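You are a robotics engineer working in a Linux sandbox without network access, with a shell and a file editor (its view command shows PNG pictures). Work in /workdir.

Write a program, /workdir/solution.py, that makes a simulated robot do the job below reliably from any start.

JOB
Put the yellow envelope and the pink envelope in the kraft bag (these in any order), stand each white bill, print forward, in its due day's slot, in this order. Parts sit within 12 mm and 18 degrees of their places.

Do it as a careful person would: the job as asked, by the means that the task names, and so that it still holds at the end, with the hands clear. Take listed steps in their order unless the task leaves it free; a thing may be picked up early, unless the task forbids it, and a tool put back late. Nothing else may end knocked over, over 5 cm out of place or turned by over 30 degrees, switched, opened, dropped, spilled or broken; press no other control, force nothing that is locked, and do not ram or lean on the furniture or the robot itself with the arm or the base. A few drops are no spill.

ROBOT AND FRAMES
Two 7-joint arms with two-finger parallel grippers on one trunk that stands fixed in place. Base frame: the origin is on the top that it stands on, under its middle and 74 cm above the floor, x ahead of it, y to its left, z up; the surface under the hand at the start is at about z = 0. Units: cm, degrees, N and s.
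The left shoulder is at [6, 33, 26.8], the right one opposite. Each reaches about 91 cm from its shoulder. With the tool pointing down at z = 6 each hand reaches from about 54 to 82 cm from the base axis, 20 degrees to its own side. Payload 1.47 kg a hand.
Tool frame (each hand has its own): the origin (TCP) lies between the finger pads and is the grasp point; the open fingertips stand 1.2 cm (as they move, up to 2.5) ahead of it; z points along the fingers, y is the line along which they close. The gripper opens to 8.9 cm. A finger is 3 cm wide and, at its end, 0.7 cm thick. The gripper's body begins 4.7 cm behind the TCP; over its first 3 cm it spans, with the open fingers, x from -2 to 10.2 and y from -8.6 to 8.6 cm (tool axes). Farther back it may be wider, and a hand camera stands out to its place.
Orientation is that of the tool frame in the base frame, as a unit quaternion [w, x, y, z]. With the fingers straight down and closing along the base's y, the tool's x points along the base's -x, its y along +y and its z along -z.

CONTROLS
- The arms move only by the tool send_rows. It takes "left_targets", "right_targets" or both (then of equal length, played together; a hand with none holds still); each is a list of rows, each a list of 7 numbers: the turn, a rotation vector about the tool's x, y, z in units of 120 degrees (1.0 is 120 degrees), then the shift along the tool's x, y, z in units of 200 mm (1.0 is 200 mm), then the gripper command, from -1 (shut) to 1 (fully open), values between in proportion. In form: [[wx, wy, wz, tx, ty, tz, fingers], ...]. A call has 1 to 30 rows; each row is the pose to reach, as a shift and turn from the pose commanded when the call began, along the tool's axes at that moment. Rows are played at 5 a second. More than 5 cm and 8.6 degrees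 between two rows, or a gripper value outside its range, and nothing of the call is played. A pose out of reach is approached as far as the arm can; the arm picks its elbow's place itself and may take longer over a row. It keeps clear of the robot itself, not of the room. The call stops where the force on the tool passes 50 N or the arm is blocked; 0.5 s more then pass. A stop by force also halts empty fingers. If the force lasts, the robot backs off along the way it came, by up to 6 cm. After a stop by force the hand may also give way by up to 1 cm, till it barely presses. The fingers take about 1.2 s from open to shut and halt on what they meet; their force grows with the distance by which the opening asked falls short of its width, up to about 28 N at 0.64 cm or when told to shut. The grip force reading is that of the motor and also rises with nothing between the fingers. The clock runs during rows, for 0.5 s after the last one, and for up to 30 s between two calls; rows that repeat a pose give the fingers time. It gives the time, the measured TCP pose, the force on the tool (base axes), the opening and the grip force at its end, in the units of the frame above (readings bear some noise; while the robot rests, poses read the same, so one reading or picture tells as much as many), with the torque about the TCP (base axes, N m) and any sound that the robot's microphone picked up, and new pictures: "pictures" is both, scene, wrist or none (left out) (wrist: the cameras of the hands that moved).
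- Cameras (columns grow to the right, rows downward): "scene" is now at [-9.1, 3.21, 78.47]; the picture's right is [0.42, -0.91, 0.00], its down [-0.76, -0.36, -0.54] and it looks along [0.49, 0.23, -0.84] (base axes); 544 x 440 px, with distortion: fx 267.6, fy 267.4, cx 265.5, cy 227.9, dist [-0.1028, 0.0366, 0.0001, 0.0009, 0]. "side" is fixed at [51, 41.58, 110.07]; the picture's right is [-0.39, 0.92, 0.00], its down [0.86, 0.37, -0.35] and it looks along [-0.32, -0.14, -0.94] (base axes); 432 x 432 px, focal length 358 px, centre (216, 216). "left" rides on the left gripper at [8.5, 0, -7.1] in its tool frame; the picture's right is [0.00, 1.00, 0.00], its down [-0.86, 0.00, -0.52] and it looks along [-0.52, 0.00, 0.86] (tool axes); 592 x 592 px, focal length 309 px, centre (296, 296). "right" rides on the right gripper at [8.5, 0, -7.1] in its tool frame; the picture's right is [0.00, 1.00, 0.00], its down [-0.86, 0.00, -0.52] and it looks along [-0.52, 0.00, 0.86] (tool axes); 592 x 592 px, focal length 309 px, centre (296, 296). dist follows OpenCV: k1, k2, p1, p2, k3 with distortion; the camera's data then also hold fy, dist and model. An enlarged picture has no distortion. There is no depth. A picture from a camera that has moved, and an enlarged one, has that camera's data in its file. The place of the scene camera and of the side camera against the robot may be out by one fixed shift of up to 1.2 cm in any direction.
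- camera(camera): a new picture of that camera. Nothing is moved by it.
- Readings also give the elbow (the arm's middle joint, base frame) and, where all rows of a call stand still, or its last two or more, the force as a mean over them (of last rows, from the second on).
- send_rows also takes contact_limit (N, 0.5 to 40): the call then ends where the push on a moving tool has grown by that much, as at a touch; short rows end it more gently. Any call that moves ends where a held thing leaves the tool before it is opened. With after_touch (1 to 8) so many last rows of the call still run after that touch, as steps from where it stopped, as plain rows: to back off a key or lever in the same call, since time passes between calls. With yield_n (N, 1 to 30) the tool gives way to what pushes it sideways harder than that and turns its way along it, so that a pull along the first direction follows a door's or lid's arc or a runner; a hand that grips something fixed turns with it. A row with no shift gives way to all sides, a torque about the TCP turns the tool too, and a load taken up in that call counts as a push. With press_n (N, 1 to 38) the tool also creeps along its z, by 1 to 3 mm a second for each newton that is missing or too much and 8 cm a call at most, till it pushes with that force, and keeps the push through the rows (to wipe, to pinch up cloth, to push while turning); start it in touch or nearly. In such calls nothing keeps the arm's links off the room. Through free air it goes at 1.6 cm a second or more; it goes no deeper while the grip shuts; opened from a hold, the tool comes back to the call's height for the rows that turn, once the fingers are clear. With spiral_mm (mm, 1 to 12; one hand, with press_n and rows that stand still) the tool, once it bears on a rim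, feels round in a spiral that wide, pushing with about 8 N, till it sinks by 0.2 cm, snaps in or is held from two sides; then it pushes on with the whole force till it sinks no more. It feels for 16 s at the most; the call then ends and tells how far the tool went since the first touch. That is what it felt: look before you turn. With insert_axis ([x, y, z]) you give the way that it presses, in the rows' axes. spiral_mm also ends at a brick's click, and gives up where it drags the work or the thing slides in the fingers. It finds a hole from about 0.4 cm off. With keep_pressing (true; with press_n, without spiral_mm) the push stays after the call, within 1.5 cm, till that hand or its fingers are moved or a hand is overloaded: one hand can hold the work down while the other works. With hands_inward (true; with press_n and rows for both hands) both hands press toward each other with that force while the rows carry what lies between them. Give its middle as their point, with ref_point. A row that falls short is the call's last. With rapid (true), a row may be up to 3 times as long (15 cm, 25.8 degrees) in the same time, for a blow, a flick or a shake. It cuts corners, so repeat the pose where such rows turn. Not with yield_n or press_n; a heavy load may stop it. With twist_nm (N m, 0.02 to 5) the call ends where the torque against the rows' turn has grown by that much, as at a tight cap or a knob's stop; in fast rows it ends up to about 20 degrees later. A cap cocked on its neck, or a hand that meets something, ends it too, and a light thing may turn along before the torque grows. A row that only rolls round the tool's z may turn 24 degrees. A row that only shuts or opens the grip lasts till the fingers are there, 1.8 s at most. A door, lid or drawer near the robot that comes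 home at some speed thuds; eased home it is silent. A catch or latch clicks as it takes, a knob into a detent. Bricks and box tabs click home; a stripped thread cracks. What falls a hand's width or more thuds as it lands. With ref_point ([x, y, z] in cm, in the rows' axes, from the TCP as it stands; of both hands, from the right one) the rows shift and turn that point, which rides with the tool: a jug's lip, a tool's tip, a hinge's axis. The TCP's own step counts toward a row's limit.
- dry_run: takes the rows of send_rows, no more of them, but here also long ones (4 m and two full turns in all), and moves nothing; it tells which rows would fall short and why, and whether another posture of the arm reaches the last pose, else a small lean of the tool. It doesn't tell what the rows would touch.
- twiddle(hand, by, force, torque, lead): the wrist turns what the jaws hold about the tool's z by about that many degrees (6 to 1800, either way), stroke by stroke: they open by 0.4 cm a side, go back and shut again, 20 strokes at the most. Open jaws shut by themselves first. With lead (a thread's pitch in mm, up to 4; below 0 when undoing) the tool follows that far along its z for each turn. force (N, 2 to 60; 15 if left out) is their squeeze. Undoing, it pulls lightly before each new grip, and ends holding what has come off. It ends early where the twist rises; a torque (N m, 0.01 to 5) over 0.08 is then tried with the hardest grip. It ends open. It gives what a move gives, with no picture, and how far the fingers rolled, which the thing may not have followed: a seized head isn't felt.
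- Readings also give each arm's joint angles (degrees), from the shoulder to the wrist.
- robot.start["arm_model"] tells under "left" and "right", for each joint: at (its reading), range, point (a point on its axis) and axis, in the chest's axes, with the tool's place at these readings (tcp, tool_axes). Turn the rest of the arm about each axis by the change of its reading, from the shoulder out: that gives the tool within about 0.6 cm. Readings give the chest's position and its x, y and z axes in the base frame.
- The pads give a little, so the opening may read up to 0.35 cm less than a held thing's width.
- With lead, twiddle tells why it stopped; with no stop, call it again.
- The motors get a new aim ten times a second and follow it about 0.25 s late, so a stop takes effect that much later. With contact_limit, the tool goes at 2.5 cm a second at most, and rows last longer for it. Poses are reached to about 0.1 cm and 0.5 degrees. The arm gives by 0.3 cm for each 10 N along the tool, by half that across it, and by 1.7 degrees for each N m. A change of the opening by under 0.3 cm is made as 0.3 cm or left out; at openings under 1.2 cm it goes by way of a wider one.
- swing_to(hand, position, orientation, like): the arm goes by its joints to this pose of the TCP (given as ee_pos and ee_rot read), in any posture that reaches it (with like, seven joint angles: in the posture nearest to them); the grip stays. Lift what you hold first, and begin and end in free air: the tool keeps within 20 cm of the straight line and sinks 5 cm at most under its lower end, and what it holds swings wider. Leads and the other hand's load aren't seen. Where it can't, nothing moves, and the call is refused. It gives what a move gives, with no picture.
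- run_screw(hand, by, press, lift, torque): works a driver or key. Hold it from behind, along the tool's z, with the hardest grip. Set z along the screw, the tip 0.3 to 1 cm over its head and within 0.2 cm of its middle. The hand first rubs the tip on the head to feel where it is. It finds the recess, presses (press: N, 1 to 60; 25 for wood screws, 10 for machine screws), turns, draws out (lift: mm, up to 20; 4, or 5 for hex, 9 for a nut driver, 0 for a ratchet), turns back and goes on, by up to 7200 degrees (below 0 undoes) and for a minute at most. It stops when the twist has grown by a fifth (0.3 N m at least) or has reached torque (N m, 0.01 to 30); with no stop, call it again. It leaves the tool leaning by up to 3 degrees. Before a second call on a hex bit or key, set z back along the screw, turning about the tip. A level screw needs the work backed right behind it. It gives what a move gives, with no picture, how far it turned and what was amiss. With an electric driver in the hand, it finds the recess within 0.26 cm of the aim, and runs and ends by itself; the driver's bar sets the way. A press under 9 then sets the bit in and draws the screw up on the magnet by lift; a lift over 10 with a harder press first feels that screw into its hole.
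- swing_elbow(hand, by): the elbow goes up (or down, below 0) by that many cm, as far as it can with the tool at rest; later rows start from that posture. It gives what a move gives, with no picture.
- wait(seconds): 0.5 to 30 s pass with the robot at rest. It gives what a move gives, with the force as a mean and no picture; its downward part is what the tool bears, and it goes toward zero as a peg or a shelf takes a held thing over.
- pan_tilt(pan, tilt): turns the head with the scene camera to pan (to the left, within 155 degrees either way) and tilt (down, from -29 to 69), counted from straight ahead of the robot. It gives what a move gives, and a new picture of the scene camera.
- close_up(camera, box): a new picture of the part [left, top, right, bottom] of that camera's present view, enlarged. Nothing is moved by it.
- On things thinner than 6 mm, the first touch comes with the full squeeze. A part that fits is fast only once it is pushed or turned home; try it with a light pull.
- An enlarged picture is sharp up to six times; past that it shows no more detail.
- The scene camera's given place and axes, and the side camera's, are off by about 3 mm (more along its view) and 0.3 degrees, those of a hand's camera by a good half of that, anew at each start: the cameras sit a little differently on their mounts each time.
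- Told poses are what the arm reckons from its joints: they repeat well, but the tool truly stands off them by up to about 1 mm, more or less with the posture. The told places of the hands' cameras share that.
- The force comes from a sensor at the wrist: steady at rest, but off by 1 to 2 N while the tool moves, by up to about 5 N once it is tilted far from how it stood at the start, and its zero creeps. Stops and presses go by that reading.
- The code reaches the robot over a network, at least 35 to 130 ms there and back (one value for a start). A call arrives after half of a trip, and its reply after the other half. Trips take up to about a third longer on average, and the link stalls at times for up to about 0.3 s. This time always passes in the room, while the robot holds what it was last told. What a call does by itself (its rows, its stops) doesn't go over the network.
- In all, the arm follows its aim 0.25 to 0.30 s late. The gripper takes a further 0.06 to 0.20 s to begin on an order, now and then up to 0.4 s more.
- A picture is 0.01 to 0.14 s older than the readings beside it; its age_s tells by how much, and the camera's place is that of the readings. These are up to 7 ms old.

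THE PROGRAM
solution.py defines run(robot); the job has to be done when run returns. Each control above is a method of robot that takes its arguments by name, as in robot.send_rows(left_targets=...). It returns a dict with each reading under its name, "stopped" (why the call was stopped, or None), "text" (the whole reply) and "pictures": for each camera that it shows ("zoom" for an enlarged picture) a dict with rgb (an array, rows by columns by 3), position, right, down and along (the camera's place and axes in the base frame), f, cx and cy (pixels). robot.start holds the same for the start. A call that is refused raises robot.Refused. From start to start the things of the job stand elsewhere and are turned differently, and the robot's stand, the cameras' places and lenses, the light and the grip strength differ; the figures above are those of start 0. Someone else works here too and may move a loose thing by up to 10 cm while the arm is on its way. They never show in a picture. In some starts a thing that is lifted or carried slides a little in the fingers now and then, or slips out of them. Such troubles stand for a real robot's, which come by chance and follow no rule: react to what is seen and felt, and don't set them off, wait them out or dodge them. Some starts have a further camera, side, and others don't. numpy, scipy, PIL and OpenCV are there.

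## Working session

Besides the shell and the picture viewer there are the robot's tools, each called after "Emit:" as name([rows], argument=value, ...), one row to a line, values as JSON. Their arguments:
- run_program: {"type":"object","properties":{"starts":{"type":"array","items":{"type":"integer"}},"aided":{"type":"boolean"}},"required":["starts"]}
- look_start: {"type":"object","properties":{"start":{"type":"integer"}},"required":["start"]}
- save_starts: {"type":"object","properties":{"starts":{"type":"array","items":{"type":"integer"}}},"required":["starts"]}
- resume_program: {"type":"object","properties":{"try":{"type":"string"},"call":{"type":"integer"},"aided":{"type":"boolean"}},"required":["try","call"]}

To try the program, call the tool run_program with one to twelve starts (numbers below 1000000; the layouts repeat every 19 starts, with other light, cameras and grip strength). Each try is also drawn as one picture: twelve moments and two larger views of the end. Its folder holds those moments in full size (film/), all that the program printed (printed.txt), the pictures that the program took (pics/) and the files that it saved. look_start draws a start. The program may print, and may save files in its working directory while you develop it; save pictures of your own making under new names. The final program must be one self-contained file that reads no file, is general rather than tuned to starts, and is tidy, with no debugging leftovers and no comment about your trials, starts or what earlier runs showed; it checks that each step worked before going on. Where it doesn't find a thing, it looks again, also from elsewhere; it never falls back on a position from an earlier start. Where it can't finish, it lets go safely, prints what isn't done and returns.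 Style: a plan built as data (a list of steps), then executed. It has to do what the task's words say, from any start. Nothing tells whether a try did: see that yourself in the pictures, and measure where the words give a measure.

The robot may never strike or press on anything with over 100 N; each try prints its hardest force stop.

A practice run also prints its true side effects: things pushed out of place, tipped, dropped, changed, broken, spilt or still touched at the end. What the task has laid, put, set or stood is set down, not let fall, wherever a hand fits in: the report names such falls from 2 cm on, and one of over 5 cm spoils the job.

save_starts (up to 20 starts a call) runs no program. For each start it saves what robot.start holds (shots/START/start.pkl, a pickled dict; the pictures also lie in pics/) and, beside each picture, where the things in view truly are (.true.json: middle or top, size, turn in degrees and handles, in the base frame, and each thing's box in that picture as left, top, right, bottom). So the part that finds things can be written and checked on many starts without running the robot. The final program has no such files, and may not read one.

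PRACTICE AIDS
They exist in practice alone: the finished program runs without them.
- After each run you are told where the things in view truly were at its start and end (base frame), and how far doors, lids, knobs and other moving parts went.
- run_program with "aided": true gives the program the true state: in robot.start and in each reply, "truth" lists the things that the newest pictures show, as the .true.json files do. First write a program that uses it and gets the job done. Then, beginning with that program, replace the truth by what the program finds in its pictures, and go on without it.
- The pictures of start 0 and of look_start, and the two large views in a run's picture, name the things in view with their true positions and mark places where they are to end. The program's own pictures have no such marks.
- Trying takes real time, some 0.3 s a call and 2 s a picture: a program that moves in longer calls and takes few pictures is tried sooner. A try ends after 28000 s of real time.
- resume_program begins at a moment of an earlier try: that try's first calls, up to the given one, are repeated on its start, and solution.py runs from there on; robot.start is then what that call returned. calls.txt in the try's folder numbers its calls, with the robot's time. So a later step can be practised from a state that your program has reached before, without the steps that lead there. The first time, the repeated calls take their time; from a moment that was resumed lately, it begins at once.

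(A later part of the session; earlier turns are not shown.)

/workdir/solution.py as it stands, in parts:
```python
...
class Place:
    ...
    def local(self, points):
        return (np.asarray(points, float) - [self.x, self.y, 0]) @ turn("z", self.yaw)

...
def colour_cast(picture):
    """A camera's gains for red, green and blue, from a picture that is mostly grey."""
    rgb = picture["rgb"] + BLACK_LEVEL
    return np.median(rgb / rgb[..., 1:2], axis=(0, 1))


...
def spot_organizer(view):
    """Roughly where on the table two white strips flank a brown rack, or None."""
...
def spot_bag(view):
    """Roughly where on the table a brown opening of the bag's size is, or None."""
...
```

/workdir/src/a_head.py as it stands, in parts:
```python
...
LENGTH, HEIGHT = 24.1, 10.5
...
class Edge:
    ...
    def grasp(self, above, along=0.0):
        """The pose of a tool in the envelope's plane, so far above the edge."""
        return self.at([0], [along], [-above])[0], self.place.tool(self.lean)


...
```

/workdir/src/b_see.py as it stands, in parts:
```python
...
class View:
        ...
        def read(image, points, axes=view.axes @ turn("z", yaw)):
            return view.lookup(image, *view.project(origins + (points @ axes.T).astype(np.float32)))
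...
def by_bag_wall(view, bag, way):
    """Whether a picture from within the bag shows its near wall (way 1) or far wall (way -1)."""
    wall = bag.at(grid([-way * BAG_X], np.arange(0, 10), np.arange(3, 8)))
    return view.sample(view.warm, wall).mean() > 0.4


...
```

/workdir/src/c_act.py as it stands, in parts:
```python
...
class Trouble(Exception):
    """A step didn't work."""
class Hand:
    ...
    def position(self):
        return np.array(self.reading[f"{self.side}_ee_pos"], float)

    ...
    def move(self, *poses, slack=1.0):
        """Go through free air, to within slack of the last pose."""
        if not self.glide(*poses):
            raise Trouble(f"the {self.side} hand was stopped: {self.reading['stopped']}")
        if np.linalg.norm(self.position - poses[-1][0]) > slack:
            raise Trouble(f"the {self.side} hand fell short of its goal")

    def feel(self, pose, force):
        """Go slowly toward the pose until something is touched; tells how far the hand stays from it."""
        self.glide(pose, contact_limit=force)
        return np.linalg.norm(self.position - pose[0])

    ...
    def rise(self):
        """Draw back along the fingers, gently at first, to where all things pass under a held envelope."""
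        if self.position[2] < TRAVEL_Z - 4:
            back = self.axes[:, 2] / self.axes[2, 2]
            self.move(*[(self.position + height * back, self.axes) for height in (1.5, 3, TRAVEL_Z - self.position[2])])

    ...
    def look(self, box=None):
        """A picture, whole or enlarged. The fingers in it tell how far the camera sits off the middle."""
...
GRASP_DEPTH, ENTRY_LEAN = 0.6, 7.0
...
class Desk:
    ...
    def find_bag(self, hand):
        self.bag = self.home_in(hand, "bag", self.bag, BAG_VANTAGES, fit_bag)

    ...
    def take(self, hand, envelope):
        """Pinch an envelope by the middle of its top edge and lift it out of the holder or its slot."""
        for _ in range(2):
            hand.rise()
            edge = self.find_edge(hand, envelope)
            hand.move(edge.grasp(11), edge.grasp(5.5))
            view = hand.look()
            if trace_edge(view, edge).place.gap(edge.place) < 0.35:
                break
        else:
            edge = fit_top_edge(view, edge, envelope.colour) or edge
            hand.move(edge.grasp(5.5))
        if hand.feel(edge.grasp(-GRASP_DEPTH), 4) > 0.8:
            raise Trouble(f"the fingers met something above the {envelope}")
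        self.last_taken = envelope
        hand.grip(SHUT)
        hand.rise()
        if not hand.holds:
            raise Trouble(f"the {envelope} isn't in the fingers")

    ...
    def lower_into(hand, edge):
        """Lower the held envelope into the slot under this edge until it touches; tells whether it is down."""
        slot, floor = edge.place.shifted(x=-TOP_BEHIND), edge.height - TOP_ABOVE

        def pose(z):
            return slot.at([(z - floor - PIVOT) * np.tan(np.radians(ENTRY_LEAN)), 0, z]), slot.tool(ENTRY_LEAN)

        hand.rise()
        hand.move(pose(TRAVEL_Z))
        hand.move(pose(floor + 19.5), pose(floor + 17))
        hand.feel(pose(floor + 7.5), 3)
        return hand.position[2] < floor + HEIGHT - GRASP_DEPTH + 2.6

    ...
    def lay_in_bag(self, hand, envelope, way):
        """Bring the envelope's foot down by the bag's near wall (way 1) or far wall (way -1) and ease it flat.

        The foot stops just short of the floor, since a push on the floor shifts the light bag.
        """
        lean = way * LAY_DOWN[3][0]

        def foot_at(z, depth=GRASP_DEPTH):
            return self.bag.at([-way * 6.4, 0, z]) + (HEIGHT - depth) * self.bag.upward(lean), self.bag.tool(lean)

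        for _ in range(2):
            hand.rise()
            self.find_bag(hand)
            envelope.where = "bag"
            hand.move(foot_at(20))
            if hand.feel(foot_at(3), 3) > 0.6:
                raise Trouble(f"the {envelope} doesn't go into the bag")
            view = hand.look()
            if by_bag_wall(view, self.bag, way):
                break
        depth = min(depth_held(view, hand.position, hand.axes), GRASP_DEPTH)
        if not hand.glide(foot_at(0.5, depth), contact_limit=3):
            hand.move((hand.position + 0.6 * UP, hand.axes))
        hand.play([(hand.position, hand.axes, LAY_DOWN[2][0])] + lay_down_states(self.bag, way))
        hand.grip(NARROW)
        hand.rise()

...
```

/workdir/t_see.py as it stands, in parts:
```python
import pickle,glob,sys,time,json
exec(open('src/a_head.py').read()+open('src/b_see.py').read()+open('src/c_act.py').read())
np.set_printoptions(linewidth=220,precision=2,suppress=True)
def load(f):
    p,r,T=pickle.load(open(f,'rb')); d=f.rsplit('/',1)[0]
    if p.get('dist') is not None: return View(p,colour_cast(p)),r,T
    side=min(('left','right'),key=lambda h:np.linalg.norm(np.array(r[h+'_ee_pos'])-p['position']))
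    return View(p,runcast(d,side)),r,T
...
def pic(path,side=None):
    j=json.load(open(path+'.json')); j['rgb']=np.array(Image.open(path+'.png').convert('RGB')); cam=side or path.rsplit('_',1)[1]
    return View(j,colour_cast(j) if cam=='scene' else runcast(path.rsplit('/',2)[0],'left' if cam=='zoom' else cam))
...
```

```bash
cd /workdir; sed -n '/STEP pass the yellow/,/STEP put the yellow/p' runs/026_start43/log.txt | cut -c1-190 | head -32; for s in 43 51 53 9 139 136; do echo "== $s"; grep -E "wall|inbag|strengths|None|fit_bag|depth" runs/026_start$s/log.txt | grep -v STEP | tr '\n' ';' | sed 's/  */ /g'; echo; grep -A1 depth runs/026_start$s/log.txt | grep -v -E "depth|--" | cut -c1-150; done
```

```text
STEP pass the yellow envelope to the right hand
16.2 right 3 [35.99, -29.92, 40.02] F [-0.2, 0.3, 0.1] w 0.77 short 0.08  []
17.6 left 4 [20.75, 34.44, 27.71] F [-0.4, 0.2, -0.1] w 0.79 short 0.08  []
    trace_edge [18.03, 33.01, -2.37]
    fit_top_edge [18.03, 33.01, -2.37]
    fit_left_end [18.03, 32.96, -2.37]
19.3 left 5 [19.02, 32.86, 17.0] F [-0.2, 0.5, -0.1] w 0.79 short 0.07  []
    trace_edge [18.06, 32.95, -2.37]
22.1 left 3 [18.07, 32.93, 11.79] F [-0.2, 0.2, 0.1] w 0.79 short 0.81  []
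STEP pass the yellow envelope to the right hand
24.1 left 7 [21.48, 32.81, 31.01] F [-0.3, 0.4, -0.1] w 0.79 short 0.05  []
25.1 left 2 [20.75, 34.39, 27.68] F [-0.2, 0.3, 0.1] w 0.79 short 0.09  []
    trace_edge [18.03, 33.01, -2.27]
    fit_top_edge [18.03, 33.01, -2.27]
    fit_left_end [18.03, 32.96, -2.27]
26.8 left 5 [19.03, 32.89, 17.03] F [-0.3, 0.2, -0.1] w 0.79 short 0.06  []
    trace_edge [18.06, 32.95, -2.37]
29.7 left 3 [18.07, 32.95, 11.74] F [-0.3, 0.4, 0.0] w 0.79 short 0.76  []
30.9 left 1 [18.06, 32.95, 11.74] F [-0.5, 0.3, 0.3] w 0.17 short 0.01  []
32.9 left 7 [21.41, 32.92, 31.05] F [-0.3, 0.3, -0.3] w 0.17 short 0.07  []
35.1 left 8 [25.06, 3.92, 30.93] F [0.2, 0.0, -0.1] w 0.17 short 0.12  []
    fit_organizer [25.61, -0.41, -0.07]
36.5 left 3 [21.82, -0.36, 31.01] F [-0.1, 0.2, -0.2] w 0.17 short 0.05  []
38.1 left 5 [20.33, -0.33, 18.66] F [-0.2, 0.1, -0.1] w 0.17 short 0.09  []
41.6 left 4 [19.59, -0.41, 12.32] F [0.6, 0.4, 0.0] w 0.17 short 3.15 stopped in row 3 (left hand): the force on the tool changed  []
42.9 left 1 [19.56, -0.43, 12.37] F [-0.2, 0.0, -0.1] w 0.79 short 0.06  []
44.9 left 7 [21.88, -0.38, 31.0] F [-0.2, -0.1, -0.1] w 0.79 short 0.10  []
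45.9 left 2 [22.13, 1.09, 27.82] F [-0.3, 0.0, -0.1] w 0.79 short 0.04  []
    trace_edge [20.14, -0.4, -0.27]
    fit_top_edge [20.14, -0.4, -0.27]
STEP put the yellow envelope in the bag
== 43
 fit_bag [32.7, -32.44, 0.33]; wall 1.00; depth 0.44; fit_bag [31.55, -32.26, 0.5]; inbag 0.31; fit_bag [31.52, -32.45, 0.5]; wall 1.00; depth 0.12; fit_bag [32.22, -32.3, 0.83]; inbag 0.44; strengths [0.88, 0.91, 0.81, 0.92, 0.74, 0.73, 0.7, 0.47, 0.45];
73.8 right 2 [30.09, -32.46, 9.81] F [-0.4, 0.0, -0.2] w 0.17 short 0.03  []
136.8 right 2 [34.09, -32.49, 10.15] F [-0.5, 0.0, 0.1] w 0.17 short 0.09  []
== 51
 fit_bag [37.85, -37.09, 0.33]; wall 1.00; depth -0.14; fit_bag [36.89, -37.1, 0.67]; inbag 0.34; fit_bag [36.89, -37.15, 0.5]; wall 0.99; depth 0.42; fit_bag [39.08, -37.03, 2.67]; fit_bag [39.13, -37.08, 2.67]; inbag 0.43; strengths [0.91, 0.95, 0.86, 0.91, 0.66, 0.76, 0.66, 0.43, 0.39];
68.9 right 2 [35.39, -37.02, 10.35] F [-0.3, -0.6, 0.8] w 0.16 short 0.10  []
132.0 right 2 [39.55, -37.16, 9.85] F [0.2, 0.6, 0.0] w 0.16 short 0.05  []
== 53
 fit_bag [42.7, -7.44, 0.17]; wall 1.00; depth 0.24; fit_bag [41.46, -7.39, 1.33]; inbag 0.33; fit_bag [41.46, -7.43, 1.33]; wall 0.94; depth -0.40; fit_bag [42.6, -7.36, 1.0]; inbag 0.49; strengths [0.97, 0.98, 0.9, 0.78, 0.7, 0.84, 0.83, 0.72, 0.54];
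42.3 left 2 [40.15, -7.45, 10.03] F [0.0, -0.1, -0.2] w 0.16 short 0.02  []
80.4 left 2 [43.82, -7.36, 10.61] F [-0.1, -0.1, -0.4] w 0.16 short 0.05  []
== 9
 fit_bag [37.85, -32.25, 0.67]; wall 1.00; depth 0.56; fit_bag [36.84, -32.22, 0.5]; inbag 0.34; fit_bag [36.89, -32.22, 0.5]; wall 1.00; depth 0.72; fit_bag [38.59, -32.23, -2.83]; fit_bag [38.59, -32.22, -3.0]; inbag 0.42; strengths [0.91, 0.92, 0.9, 0.79, 0.68, 0.8, 0.66, 0.64, 0.47];
68.1 right 2 [35.2, -32.27, 9.68] F [0.3, 1.1, 0.2] w 0.15 short 0.05  []
131.4 right 2 [39.56, -32.23, 9.7] F [-0.9, -0.5, 0.4] w 0.15 short 0.04  []
== 139
 fit_bag [32.89, -37.07, -0.17]; wall 1.00; depth 0.78; fit_bag [31.79, -37.08, 0.17]; inbag 0.33; fit_bag [31.79, -37.24, 0.17]; wall 0.99; depth 0.78; fit_bag [33.7, -36.92, 1.83]; fit_bag [33.61, -37.08, 1.83]; inbag 0.44; strengths [0.88, 0.91, 0.82, 0.88, 0.68, 0.68, 0.6, 0.46, 0.34];
70.4 right 2 [30.19, -37.04, 9.68] F [0.0, 0.0, -0.3] w 0.16 short 0.02  []
136.8 right 2 [34.4, -37.29, 9.61] F [0.3, 0.0, -0.2] w 0.16 short 0.12  []
== 136
 fit_bag [42.8, -27.35, 0.5]; wall 1.00; depth 0.60; fit_bag [41.95, -27.42, 0.17]; inbag 0.33; fit_bag [41.9, -27.44, 0.17]; wall 1.00; depth 0.44; fit_bag [43.0, -27.39, -0.5]; inbag 0.41; strengths [0.9, 0.99, 0.83, 0.9, 0.74, 0.89, 0.85, 0.75, 0.56];
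67.1 right 2 [40.09, -27.4, 9.67] F [-0.3, 0.3, -0.4] w 0.16 short 0.04  []
131.2 right 2 [44.48, -27.46, 9.85] F [0.5, -0.3, 0.0] w 0.16 short 0.06  []
```

```bash
cd /workdir; grep -h "stopped" runs/01[5-9]*/log.txt runs/01[5-9]*/printed.txt 2>/dev/null | grep -o "short [0-9.]*" | sort -k2 -n | uniq -c | tail -8; echo; grep -h "stopped" runs/02[06]*/log.txt | grep -o "short [0-9]*\.[0-9]" | sort -k2 -n | uniq -c; echo; grep -v stopped runs/02[06]*/log.txt | awk '{for(i=1;i<=NF;i++) if($i=="short" && $(i+1)>0.4) print}' | cut -c1-150; cat dev_fault.py | head -60; python3 - <<'E'
import json
for s in (5,24,43,100,119,138):
    t=json.load(open(f'/workdir/shots/{s}/pics/000_side.true.json')); t=t['things'] if isinstance(t,dict) else t
    print(s,[(x['name'],x['centre']) for x in t if x['name'] in('yellow envelope','letter holder','bill organizer')])
E
```

```text
      2 short 7.20
      1 short 7.28
      1 short 7.29
      1 short 7.30
      1 short 7.36
      1 short 7.38
      1 short 7.74
      1 short 8.89

      2 short 0.1
      1 short 0.5
      1 short 0.6
     46 short 2.3
     68 short 2.4
      6 short 2.5
      3 short 2.6
      6 short 2.7
      7 short 2.8
      3 short 2.9
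      8 short 3.0
      7 short 3.1
      1 short 3.2
      1 short 3.3
      1 short 3.4
      1 short 3.5
      1 short 3.6
      1 short 3.7
      1 short 4.0
      1 short 4.1
      1 short 4.5

runs/020_start43/log.txt:22.2 left 3 [18.1, 32.98, 11.74] F [-0.3, 0.2, 0.1] w 0.79 short 0.77  []
runs/020_start53/log.txt:44.0 left 8 [48.36, -7.24, 30.5] F [-0.1, -0.3, -0.3] w 0.16 short 0.59  []
runs/026_start43/log.txt:22.1 left 3 [18.07, 32.93, 11.79] F [-0.2, 0.2, 0.1] w 0.79 short 0.81  []
runs/026_start43/log.txt:29.7 left 3 [18.07, 32.95, 11.74] F [-0.3, 0.4, 0.0] w 0.79 short 0.76  []


# ---- fault injection
_state = {"step": "", "n": 0, "desk": None}
_attempt2 = attempt
def _once(key):
    if key in _state: return False
    _state[key] = 1; return True
def _truth(hand, key):
    t = hand.reading.get("truth") or []; t = t["things"] if isinstance(t, dict) else t
    return [(x["name"], x["centre"], x.get("tilt"), x.get("foot_top_z")) for x in t if key in x["name"]]
_NAME = {1: "rent", 5: "phone", 9: "water", 11: "dentist", 15: "power", 16: "gym", 20: "gas", 23: "insur", 28: "cable"}
def attempt(desk, d, action, *a):
    _state["step"] = d; _state["desk"] = desk; env = next((x for x in a if isinstance(x, Envelope)), None); _state["env"] = env
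    if env and _once(d):
        if d.startswith("pass the yellow"): desk.holder = desk.holder.shifted(6.6, 0); desk.organizer = desk.organizer.shifted(7, -7, 8)
        if d.startswith("put the yellow"): desk.organizer = desk.organizer.shifted(-8, 5); desk.bag = desk.bag.shifted(8, 6, 15)
        if d.startswith("pass the pink"): desk.holder = desk.holder.shifted(-5, -7, 10)
        if d.startswith("put the pink"): desk.bag = desk.bag.shifted(-9, -3)
    r = _attempt2(desk, d, action, *a)
    if env and env.day: _log("TRUTH", _truth(desk.left, _NAME[env.day]))
    return r
_fo = Desk.find_organizer
def _find_organizer(self, hand):
    _fo(self, hand); env = _state["env"]
    if env and env.day and hand.holds and (env.day == 28 or _once(("org", env.day))):
        self.organizer = self.organizer.shifted(*{1: (0, 0.75), 5: (0, -1.5), 9: (1.2, 0), 11: (0.5, 0), 15: (-0.5, 0), 28: (1.2, 0)}.get(env.day, (0, 0)))
Desk.find_organizer = _find_organizer
_rise = Hand.rise
def _rise2(self):
    env = _state.get("env")
    if env and env.day == 16 and self.holds and _once("slip16"):
        self.move((self.position - 2.5 * self.axes[:, 2], self.axes)); self.grip(NARROW); self.move((self.position - 3 * self.axes[:, 2], self.axes)); self.grip(SHUT)
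    _rise(self)
Hand.rise = _rise2
_feel = Hand.feel
def _feel2(self, pose, force):
    env = _state.get("env")
    if env and env.day == 20 and self.holds and _once("slip20"):
        self.move((self.position + 4 * self.axes[:, 2], self.axes)); self.grip(NARROW); self.move((self.position - 2 * self.axes[:, 2], self.axes)); self.grip(SHUT)
        raise Trouble("injected slip")
    r = _feel(self, pose, force)
    if env and env.day and self.holds: _log("TRUTH feel", _truth(self, _NAME[env.day]))
    return r
Hand.feel = _feel2
_li = Desk.lower_into
def _lower(hand, edge):
    global ENTRY_LEAN
    env = _state.get("env")
    ENTRY_LEAN = -7.0 if env and env.day == 23 and _once("lean23") else 7.0
    return _li(hand, edge)
Desk.lower_into = staticmethod(_lower)
5 [('yellow envelope', [17.1, 33.3, 6.4])]
24 [('yellow envelope', [17.1, 33.3, 6.4]), ('letter holder', [27.5, 32.9, 4.9])]
43 [('yellow envelope', [17.1, 33.3, 6.4]), ('letter holder', [27.5, 32.9, 4.9])]
100 [('yellow envelope', [17.1, 33.3, 6.4])]
119 [('yellow envelope', [17.1, 33.3, 6.4])]
138 [('yellow envelope', [17.1, 33.3, 6.4]), ('letter holder', [27.5, 32.9, 4.9])]
```

```bash
cd /workdir; for d in runs/020_* runs/026_*; do echo -n "$d: "; grep "stopped" $d/log.txt | awk '{for(i=1;i<=NF;i++) if($i=="short") printf "%.1f ", $(i+1)-2.4}'; echo; done; grep -B14 -A6 "short 4.5" runs/02[06]*/log.txt | cut -c1-170
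```

```text
runs/020_start39: 0.0 0.4 0.0 0.6 0.4 0.8 0.1 0.8 -0.0 0.4 0.7 
runs/020_start40: 0.5 0.1 0.0 0.7 0.7 0.4 0.4 0.4 0.0 -0.0 0.0 
runs/020_start42: 0.0 -0.0 -0.0 0.0 -0.0 -0.0 -0.0 -0.0 0.0 0.0 0.0 
runs/020_start43: 0.8 -0.1 
runs/020_start45: 0.1 -0.0 0.3 0.0 0.1 0.0 0.0 0.1 0.3 0.1 0.1 
runs/020_start47: -0.0 0.1 0.6 0.3 0.1 1.3 0.5 -0.0 -0.0 0.0 -0.0 
runs/020_start48: -0.0 -0.0 -2.2 0.5 -0.0 -0.0 0.0 -0.0 0.6 0.0 0.1 -0.0 
runs/020_start51: 0.0 -2.3 -1.9 -0.0 -0.0 0.1 0.7 -0.0 0.6 0.0 0.1 0.0 0.0 
runs/020_start52: 0.0 0.0 0.1 -0.0 0.0 0.0 -0.0 0.1 -0.0 0.0 0.0 
runs/020_start53: -1.7 0.4 -0.0 0.0 1.6 0.0 0.3 2.1 0.6 0.3 
runs/026_start136: 0.0 0.0 0.0 0.0 0.0 0.1 -0.0 0.1 -0.0 -0.1 -0.1 
runs/026_start139: 0.1 0.0 0.1 0.1 0.0 0.1 -0.0 -0.0 0.0 0.1 -0.0 
runs/026_start43: 0.8 -0.0 0.1 0.0 0.0 0.5 0.0 -0.0 0.0 0.3 0.2 
runs/026_start51: -0.0 -0.0 -0.0 0.1 -0.0 0.0 0.1 0.0 0.6 -0.0 0.6 
runs/026_start53: 1.0 0.1 1.1 0.7 1.0 1.8 0.0 -0.0 -0.0 
runs/026_start9: 0.1 0.1 0.7 0.0 -0.0 -0.0 1.3 -0.0 0.4 0.1 0.0 
runs/020_start53/log.txt-STEP stand the bill due on day 20 in its slot
runs/020_start53/log.txt-255.6 left 10 [23.21, 60.57, 27.93] F [0.3, -0.4, -0.2] w 0.81 short 0.18  []
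runs/020_start53/log.txt-    trace_edge [20.53, 59.2, -4.23]
runs/020_start53/log.txt-    fit_top_edge [20.53, 59.2, -4.23]
runs/020_start53/log.txt-    fit_left_end [20.53, 59.22, -4.23]
runs/020_start53/log.txt-257.3 left 5 [21.59, 59.1, 17.69] F [0.1, -0.2, 0.0] w 0.81 short 0.16  []
runs/020_start53/log.txt-    trace_edge [20.54, 59.22, -3.93]
runs/020_start53/log.txt-260.6 left 3 [20.43, 59.18, 11.82] F [-0.1, -0.2, -0.1] w 0.81 short 0.06  []
runs/020_start53/log.txt-261.6 left 1 [20.41, 59.18, 11.82] F [-1.1, 0.0, 0.2] w 0.16 short 0.02  []
runs/020_start53/log.txt-263.6 left 7 [23.83, 59.0, 31.03] F [0.0, -0.1, -0.4] w 0.16 short 0.10  []
runs/020_start53/log.txt-266.2 left 9 [35.5, 28.7, 30.91] F [0.1, -0.1, -0.2] w 0.16 short 0.11  []
runs/020_start53/log.txt-    fit_organizer [35.93, 24.78, -0.07]
runs/020_start53/log.txt-267.8 left 4 [43.86, 24.82, 30.96] F [0.0, -0.1, -0.4] w 0.16 short 0.07  []
runs/020_start53/log.txt-269.2 left 4 [42.52, 24.81, 21.21] F [0.2, 0.0, -0.1] w 0.16 short 0.11  []
runs/020_start53/log.txt:272.2 left 4 [41.94, 24.72, 16.17] F [-1.6, -0.6, -0.5] w 0.16 short 4.50 stopped in row 2 (left hand): the force on the tool changed  []
runs/020_start53/log.txt-273.6 left 1 [41.99, 24.73, 16.19] F [0.1, -0.3, 0.0] w 0.81 short 0.05  []
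runs/020_start53/log.txt-275.4 left 6 [43.75, 24.8, 31.0] F [0.2, -0.1, -0.3] w 0.81 short 0.12  []
runs/020_start53/log.txt-276.4 left 2 [44.12, 26.26, 27.87] F [0.1, -0.1, -0.1] w 0.81 short 0.03  []
runs/020_start53/log.txt-    trace_edge [42.1, 24.77, -0.17]
runs/020_start53/log.txt-    fit_top_edge [42.1, 24.77, -0.17]
runs/020_start53/log.txt-STEP stand the bill due on day 23 in its slot
```

```bash
cd /workdir; python3 - <<'E'
s=open('src/c_act.py').read()
s=s.replace('''        if hand.feel(edge.grasp(-GRASP_DEPTH), 4) > 0.8:
            raise Trouble(f"the fingers met something above the {envelope}")
''','''        if hand.feel(edge.grasp(-GRASP_DEPTH), 4) > 1.5:
            raise Trouble(f"the fingers don't get down around the {envelope}")
''')
s=s.replace("return hand.position[2] < floor + HEIGHT - GRASP_DEPTH + 2.6","return hand.position[2] < floor + HEIGHT + 3")
a=s.index('        for _ in range(2):\n            hand.rise()\n            self.find_bag(hand)'); b=s.index('        depth = min(depth_held')
s=s[:a]+'''        self.find_bag(hand)
        envelope.where = "bag"
        hand.move(foot_at(20))
        short = hand.feel(foot_at(3), 3)
        view = hand.look()
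        if short > 0.6 or not by_bag_wall(view, self.bag, way):
            raise Trouble(f"the {envelope} doesn't go into the bag")
'''+s[b:]
open('src/c_act.py','w').write(s)
E
sed -n '/def take/,/def check_bills/p' src/c_act.py
```

```text
    def take(self, hand, envelope):
        """Pinch an envelope by the middle of its top edge and lift it out of the holder or its slot."""
        for _ in range(2):
            hand.rise()
            edge = self.find_edge(hand, envelope)
            hand.move(edge.grasp(11), edge.grasp(5.5))
            view = hand.look()
            if trace_edge(view, edge).place.gap(edge.place) < 0.35:
                break
        else:
            edge = fit_top_edge(view, edge, envelope.colour) or edge
            hand.move(edge.grasp(5.5))
        if hand.feel(edge.grasp(-GRASP_DEPTH), 4) > 1.5:
            raise Trouble(f"the fingers don't get down around the {envelope}")
        self.last_taken = envelope
        hand.grip(SHUT)
        hand.rise()
        if not hand.holds:
            raise Trouble(f"the {envelope} isn't in the fingers")

    @staticmethod
    def lower_into(hand, edge):
        """Lower the held envelope into the slot under this edge until it touches; tells whether it is down."""
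        slot, floor = edge.place.shifted(x=-TOP_BEHIND), edge.height - TOP_ABOVE

        def pose(z):
            return slot.at([(z - floor - PIVOT) * np.tan(np.radians(ENTRY_LEAN)), 0, z]), slot.tool(ENTRY_LEAN)

        hand.rise()
        hand.move(pose(TRAVEL_Z))
        hand.move(pose(floor + 19.5), pose(floor + 17))
        hand.feel(pose(floor + 7.5), 3)
        return hand.position[2] < floor + HEIGHT + 3

    def stand_in_slot(self, hand, envelope):
        self.find_organizer(hand)
        envelope.where = "slot"
        if not any(self.lower_into(hand, slot_edge(self.organizer.shifted(y=aside), envelope.slot))
                   for aside in (0, 0.4, -0.4)):
            raise Trouble(f"the {envelope} doesn't go into its slot")
        hand.grip(NARROW)
        hand.rise()

    def lay_in_bag(self, hand, envelope, way):
        """Bring the envelope's foot down by the bag's near wall (way 1) or far wall (way -1) and ease it flat.

        The foot stops just short of the floor, since a push on the floor shifts the light bag.
        """
        lean = way * LAY_DOWN[3][0]

        def foot_at(z, depth=GRASP_DEPTH):
            return self.bag.at([-way * 6.4, 0, z]) + (HEIGHT - depth) * self.bag.upward(lean), self.bag.tool(lean)

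        self.find_bag(hand)
        envelope.where = "bag"
        hand.move(foot_at(20))
        short = hand.feel(foot_at(3), 3)
        view = hand.look()
        if short > 0.6 or not by_bag_wall(view, self.bag, way):
            raise Trouble(f"the {envelope} doesn't go into the bag")
        depth = min(depth_held(view, hand.position, hand.axes), GRASP_DEPTH)
        if not hand.glide(foot_at(0.5, depth), contact_limit=3):
            hand.move((hand.position + 0.6 * UP, hand.axes))
        hand.play([(hand.position, hand.axes, LAY_DOWN[2][0])] + lay_down_states(self.bag, way))
        hand.grip(NARROW)
        hand.rise()

    # Whole steps, each of which can be tried again after trouble

    def file(self, envelope):
        """Stand an envelope in its slot with the left hand and see that it stands there."""
        self.make_room(self.left, self.organizer)
        if not self.left.holds:
            if envelope.where == "slot" and self.stands(envelope):
                return
            self.take(self.left, envelope)
        self.stand_in_slot(self.left, envelope)
        if not self.stands(envelope):
            raise Trouble(f"the {envelope} doesn't stand in its slot")

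    def discard(self, hand, envelope, way):
        """Lay an envelope in the bag and see that it lies there."""
        self.make_room(hand, self.bag if hand is self.left else self.organizer)
        if envelope.where != "bag" and not hand.holds:
            self.take(hand, envelope)
        if hand.holds:
            self.lay_in_bag(hand, envelope, way)
        self.find_bag(hand)
        if not lies_in_bag(hand.look(), self.bag, envelope.colour):
            raise Trouble(f"the {envelope} doesn't lie in the bag")

    def check_bills(self):
```

```bash
cd /workdir; cat src/a_head.py src/b_see.py src/c_act.py > final.py; python3 -m pyflakes final.py 2>&1 | head; awk 'length>120 && !/^[.#]+ /' final.py; wc -l final.py; cat src/a_head.py src/b_see.py src/c_act.py dev_log.py dev_fault.py > solution.py; tail -5 dev_fault.py
```

```text
python3.13: No module named pyflakes
947 final.py
    global ENTRY_LEAN
    env = _state.get("env")
    ENTRY_LEAN = -7.0 if env and env.day == 23 and _once("lean23") else 7.0
    return _li(hand, edge)
Desk.lower_into = staticmethod(_lower)
```

Emit:
run_program(starts=[15,24], aided=true)

```text
start 15: the program ran to its end; ended at 414 s after 314 calls; force stops 0; side effects: none; picture: runs/027_start15/film.png
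truly, at the start (base frame, cm): yellow envelope middle [15.1, 59.6, 6.4], turned -94.0 degrees; kraft bag middle [42.8, -7.5, 6.4]; pink envelope middle [17.3, 59.1, 6.8], turned -94.0 degrees; rent bill middle [26.1, 59.2, 8.4], turned -94.0 degrees; phone bill middle [32.7, 58.5, 9.6], turned -94.0 degrees; water bill middle [21.7, 58.9, 7.6], turned -94.0 degrees; dentist bill middle [37.1, 58.4, 10.4], turned -94.0 degrees; power bill middle [30.5, 58.7, 9.2], turned -94.0 degrees; gym bill middle [34.8, 57.9, 10.0], turned -94.0 degrees; gas bill middle [19.5, 59.7, 7.2], turned -94.0 degrees; insurance bill middle [28.3, 58.3, 8.8], turned -94.0 degrees; cable bill middle [23.9, 58.9, 8.0], turned -94.0 degrees; letter holder middle [25.4, 58.9, 4.9], turned -94.0 degrees
truly, at the end (base frame, cm): yellow envelope middle [40.4, -7.5, 0.1], turned -90.0 degrees; kraft bag middle [42.7, -7.7, 6.4]; pink envelope middle [44.8, -7.4, 0.3], turned -90.0 degrees; rent bill middle [26.9, 25.2, 6.4], turned -90.0 degrees; phone bill middle [29.2, 25.0, 6.9], turned -90.0 degrees; water bill middle [31.6, 25.0, 7.4], turned -90.0 degrees; dentist bill middle [34.1, 25.0, 7.9], turned -90.0 degrees; power bill middle [36.5, 25.1, 8.4], turned -90.0 degrees; gym bill middle [38.7, 25.0, 8.9], turned -90.0 degrees; gas bill middle [40.2, 25.1, 9.4], turned -90.0 degrees; insurance bill middle [42.5, 25.0, 9.9], turned -90.0 degrees; cable bill middle [24.0, 58.9, 8.0], turned -94.0 degrees; bill organizer middle [35.8, 25.0, 5.0], turned -90.0 degrees; top panel middle [42.7, -36.5, 6.6], turned -90.0 degrees; short upright middle [28.9, -30.2, 3.6], turned -90.0 degrees; back panel middle [38.1, -36.5, 3.6], turned -90.0 degrees
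Trying to stand the bill due on day 1 in its slot: the bill due on day 1 doesn't go into its slot
Trying to stand the bill due on day 5 in its slot: the bill due on day 5 doesn't go into its slot
Trying to stand the bill due on day 9 in its slot: the bill due on day 9 doesn't go into its slot
Trying to stand the bill due on day 16 in its slot: the bill due on day 16 isn't in the fingers
Trying to stand the bill due on day 20 in its slot: injected slip
Trying to stand the bill due on day 23 in its slot: the bill due on day 23 doesn't stand in its slot
Trying to stand the bill due on day 23 in its slot: the bill due on day 23 isn't in the slot
Trying to stand the bill due on day 23 in its slot: the bill due on day 23 isn't in the slot
Not done: stand the bill due on day 23 in its slot; stand the bill due on day 28 in its slot; check the bills

start 24: the program ran to its end; ended at 499 s after 386 calls; force stops 0; side effects: none; picture: runs/027_start24/film.png
truly, at the start (base frame, cm): yellow envelope middle [17.1, 33.3, 6.4], turned -92.0 degrees; kraft bag middle [32.8, -32.5, 6.4]; pink envelope middle [19.3, 33.0, 6.8], turned -92.0 degrees; rent bill middle [28.1, 33.3, 8.4], turned -92.0 degrees; phone bill middle [34.7, 32.8, 9.6], turned -92.0 degrees; water bill middle [23.7, 32.9, 7.6], turned -92.0 degrees; dentist bill middle [39.1, 32.8, 10.4], turned -92.0 degrees; power bill middle [32.5, 32.9, 9.2], turned -92.0 degrees; gym bill middle [36.9, 32.2, 10.0], turned -92.0 degrees; gas bill middle [21.6, 33.5, 7.2], turned -92.0 degrees; insurance bill middle [30.3, 32.5, 8.8], turned -92.0 degrees; cable bill middle [25.9, 32.9, 8.0], turned -92.0 degrees; letter holder middle [27.5, 32.9, 4.9], turned -92.0 degrees; top panel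 middle [32.7, -61.5, 6.6], turned -90.0 degrees
truly, at the end (base frame, cm): yellow envelope middle [30.2, -32.6, 0.1], turned -90.0 degrees; kraft bag middle [32.4, -32.5, 6.4]; pink envelope middle [34.6, -32.2, 0.2], turned -90.0 degrees; rent bill middle [16.8, 0.1, 6.4], turned -90.0 degrees; phone bill middle [19.3, -0.1, 6.9], turned -90.0 degrees; water bill middle [21.7, -0.1, 7.4], turned -90.0 degrees; dentist bill middle [23.2, -0.3, 8.0], turned -90.0 degrees; power bill middle [26.2, 0.0, 8.4], turned -90.0 degrees; gym bill middle [28.9, 0.0, 8.9], turned -90.0 degrees; gas bill middle [31.2, 0.1, 9.4], turned -90.0 degrees; insurance bill middle [31.0, 0.0, 9.4], turned -90.0 degrees; cable bill middle [26.1, 33.0, 8.0], turned -93.0 degrees; bill organizer middle [25.8, 0.0, 5.0], turned -90.0 degrees
Trying to stand the bill due on day 1 in its slot: the bill due on day 1 doesn't go into its slot
Trying to stand the bill due on day 5 in its slot: the bill due on day 5 doesn't go into its slot
Trying to stand the bill due on day 9 in its slot: the bill due on day 9 doesn't go into its slot
Trying to stand the bill due on day 16 in its slot: the bill due on day 16 isn't in the fingers
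Trying to stand the bill due on day 20 in its slot: injected slip
Trying to stand the bill due on day 23 in its slot: the bill due on day 23 doesn't stand in its slot
Trying to stand the bill due on day 23 in its slot: the bill due on day 23 isn't in the slot
Trying to stand the bill due on day 23 in its slot: the bill due on day 23 isn't in the slot
Not done: stand the bill due on day 23 in its slot; stand the bill due on day 28 in its slot; check the bills
```

```bash
cd /workdir; python3 - <<'E'
import ast,re
src=open('final.py').read(); t=ast.parse(src)
names=set()
for n in ast.walk(t):
    if isinstance(n,(ast.FunctionDef,ast.ClassDef)): names.add(n.name)
    if isinstance(n,ast.alias): names.add(n.asname or n.name)
for n in t.body:
    if isinstance(n,ast.Assign):
        for x in ast.walk(n.targets[0]):
            if isinstance(x,ast.Name): names.add(x.id)
print([n for n in names if len(re.findall(r'\b'+n+r'\b',src))<2])
print(max(len(l) for l in src.split('\n')), re.findall(r'open\(|pickle|json|truth',src))
E
sed -n '/^# -* seeing/,/def search/p' final.py | head -100; grep -n -B3 -A3 '^# ------' final.py | head -60
```

```text
['__str__', 'run']
120 []
# ---------------------------------------------------------------- seeing

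TABLE, TABLE_REACH = Place(36, -5), (25, 50, 40)
MOVED_REACH = (11, 11, 24)
MIRROR_SHIFTS = around(0.7, 0.01)
BLACK_LEVEL, PAD_SIDE = 8.0, 1.35


def ramp(values, low, high):
    return np.clip((values - low) / (high - low), 0, 1)


def colour_cast(picture):
    """A camera's gains for red, green and blue, from a picture that is mostly grey."""
    rgb = picture["rgb"] + BLACK_LEVEL
    return np.median(rgb / rgb[..., 1:2], axis=(0, 1))


class View:
    """A picture with its camera, and maps of what its pixels look like."""

    def __init__(self, picture, cast):
        self.picture = picture
        self.position = np.array(picture["position"], float)
        self.axes = np.array([picture["right"], picture["down"], picture["along"]], float)
        self.rgb = np.float32((picture["rgb"] + BLACK_LEVEL) / cast)

    def pixels(self, points):
        return self.project((np.asarray(points) - self.position) @ self.axes.T)

    def project(self, seen):
        """Columns and rows of points that are given in the camera's axes."""
        camera = self.picture
        depth = np.maximum(seen[..., 2], 1)
        x, y = seen[..., 0] / depth, seen[..., 1] / depth
        if camera.get("dist") is not None:
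            k1, k2, p1, p2, k3 = map(float, camera["dist"])
            r2 = x * x + y * y
            gain = 1 + r2 * (k1 + r2 * (k2 + r2 * k3))
            x, y = (x * gain + 2 * p1 * x * y + p2 * (r2 + 2 * x * x),
                    y * gain + 2 * p2 * x * y + p1 * (r2 + 2 * y * y))
        return x * camera["f"] + camera["cx"] - 0.5, y * camera.get("fy", camera["f"]) + camera["cy"] - 0.5

    @staticmethod
    def lookup(image, columns, rows):
        block = (columns.size // 1024 + 1, 1024)
        maps = [np.resize(values.astype(np.float32), block) for values in (columns, rows)]
        found = cv2.remap(image, *maps, cv2.INTER_LINEAR, borderMode=cv2.BORDER_REPLICATE)
        return found.reshape(-1, *image.shape[2:])[:columns.size].reshape(columns.shape + image.shape[2:])

    def sample(self, image, points):
        """The values of a map at points of the base frame."""
        return self.lookup(image, *self.pixels(points))

    def box(self, points):
        """The part of the picture that holds the points."""
        columns, rows = self.pixels(points)
        height, width = self.rgb.shape[:2]
        corners = [columns.min(), rows.min(), columns.max(), rows.max()]
        return [int(value) for value in np.clip(corners, 0, [width, height, width, height])]

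    @cached_property
    def light(self):
        return np.log(self.rgb[..., :2].mean(-1))

    @cached_property
    def pale(self):
        return np.log(self.rgb.min(-1))

    @cached_property
    def warm(self):
        """High on wood and kraft paper, also where yellow paper throws its light on them."""
        red, green, blue = cv2.split(cv2.GaussianBlur(self.rgb, (0, 0), 0.7))
        return ramp(np.log(red / blue), 0.2, 0.5) * ramp(np.log(red / green), -0.05, 0.07)

    @cached_property
    def brown(self):
        return self.warm * ramp(self.tint, -0.3, -0.2)

    @cached_property
    def tint(self):
        """Near 0.4 on pink paper, -0.7 on yellow paper and 0 on white, grey and brown."""
        return np.log(cv2.GaussianBlur(self.rgb, (0, 0), 0.7)) @ np.float32([1, -2, 1])

    def paper(self, colour):
        """A map that is high on paper of this colour."""
        return {"white": self.light, "pink": self.tint, "yellow": -self.tint / 2}[colour]

    @cached_property
    def ridge(self):
        """Thin bright lines, such as the top edges of envelopes."""
        lines = cv2.morphologyEx(cv2.GaussianBlur(self.light, (0, 0), 0.6), cv2.MORPH_TOPHAT, np.ones((7, 7)))
        return ramp(lines, 0.03, 0.5)


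def search(view, score, start, reach, step):
57-DIGITS = [np.float32([[mark == "#" for mark in row] for row in DIGIT_ART.split()[digit::10]]) for digit in range(10)]
58-
59-
60:# ---------------------------------------------------------------- geometry
61-
62-def turn(axis, degrees):
63-    return Rotation.from_euler(axis, degrees, degrees=True).as_matrix()
--
134-    return Edge(organizer.shifted(x=SLOT_X[slot] + behind), SLOT_FLOOR[slot] + TOP_ABOVE, lean_in_slot(behind))
135-
136-
137:# ---------------------------------------------------------------- seeing
138-
139-TABLE, TABLE_REACH = Place(36, -5), (25, 50, 40)
140-MOVED_REACH = (11, 11, 24)
--
481-    return scores
482-
483-
484:# ---------------------------------------------------------------- moving
485-
486-FULL_OPENING, NARROW, SHUT = 8.9, 0.75, 0.0
487-TRAVEL_Z = 31.0
--
582-        return view
583-
584-
585:# ---------------------------------------------------------------- the job
586-
587-# Where each hand starts, and the joint angles that keep its elbow up.
588-STARTING_POSES = {"right": ([36, -24, 42], [12, -29, 3, 112, 1, 97, -75]),
--
895-                hand.rise()
896-
897-
898:# ---------------------------------------------------------------- the plan
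899-
900-ATTEMPTS = 3
901-
```

```bash
cd /workdir; cat > t22.py <<'E'
import t_see
from t_see import *
S=[]; _s=t_see.search
def spy(*a):
    r=_s(*a); S.append(r[1]); return r
t_see.search=spy
for d in sorted(glob.glob('runs/01[34]_*')+glob.glob('runs/02[067]_*')):
    f=[x for x in sorted(glob.glob(d+'/pics/*_scene.png')) if '000_' not in x][0]
    v=pic(f[:-4]); S.clear(); o=spot_organizer(v); b=spot_bag(v)
    print(d[5:],colour_cast(v.picture),np.round(S,2),o and b and o.local([b.x,b.y,0])[:2])
E
python3 t22.py; cp final.py solution.py; md5sum solution.py
```

```text
013_start11 [0.99 1.   0.95] [0.88 0.83] [  6. -33.]
013_start17 [1.08 1.   0.86] [0.96 0.71] [  7. -32.]
013_start18 [1.   1.   0.93] [1.   0.71] [  7. -32.]
013_start6 [1.08 1.   0.83] [0.94 0.69] [  7. -32.]
014_start0 [1.06 1.   0.88] [0.81 0.8 ] [  6. -32.]
014_start11 [0.99 1.   0.95] [0.88 0.83] [  6. -33.]
014_start12 [1.11 1.   0.88] [0.95 0.83] [  6. -33.]
014_start16 [1.05 1.   0.88] [0.91 0.69] [  7. -33.]
020_start39 [1.08 1.   0.86] [0.95 0.76] [  6. -32.]
020_start40 [1.04 1.   0.87] [0.94 0.78] [  6. -32.]
020_start42 [1.04 1.   0.86] [0.97 0.72] [  7. -33.]
020_start43 [0.99 1.   0.94] [0.99 0.73] [  8. -32.]
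020_start45 [1.12 1.   0.82] [0.94 0.73] [  6. -33.]
020_start47 [1.09 1.   0.84] [0.94 0.73] [  6. -33.]
020_start48 [1.05 1.   0.88] [0.95 0.71] [  7. -32.]
020_start51 [1.1  1.   0.85] [0.92 0.72] [  8. -32.]
020_start52 [1.04 1.   0.86] [0.95 0.69] [  6. -33.]
020_start53 [1.08 1.   0.88] [0.83 0.8 ] [  6. -32.]
026_start136 [1.01 1.   0.93] [0.94 0.7 ] [  7. -32.]
026_start139 [1.06 1.   0.89] [0.99 0.65] [  7. -32.]
026_start43 [0.99 1.   0.94] [0.98 0.72] [  8. -33.]
026_start51 [1.1  1.   0.85] [0.93 0.71] [  7. -32.]
026_start53 [1.08 1.   0.88] [0.83 0.81] [  6. -32.]
026_start9 [0.97 1.   0.91] [0.97 0.71] [  7. -32.]
027_start15 [1.03 1.   0.93] [0.93 0.82] [  7. -33.]
027_start24 [1.11 1.   0.83] [0.92 0.73] [  7. -32.]
9f4bf23ee947456eb9fb81506ba98256  solution.py
```

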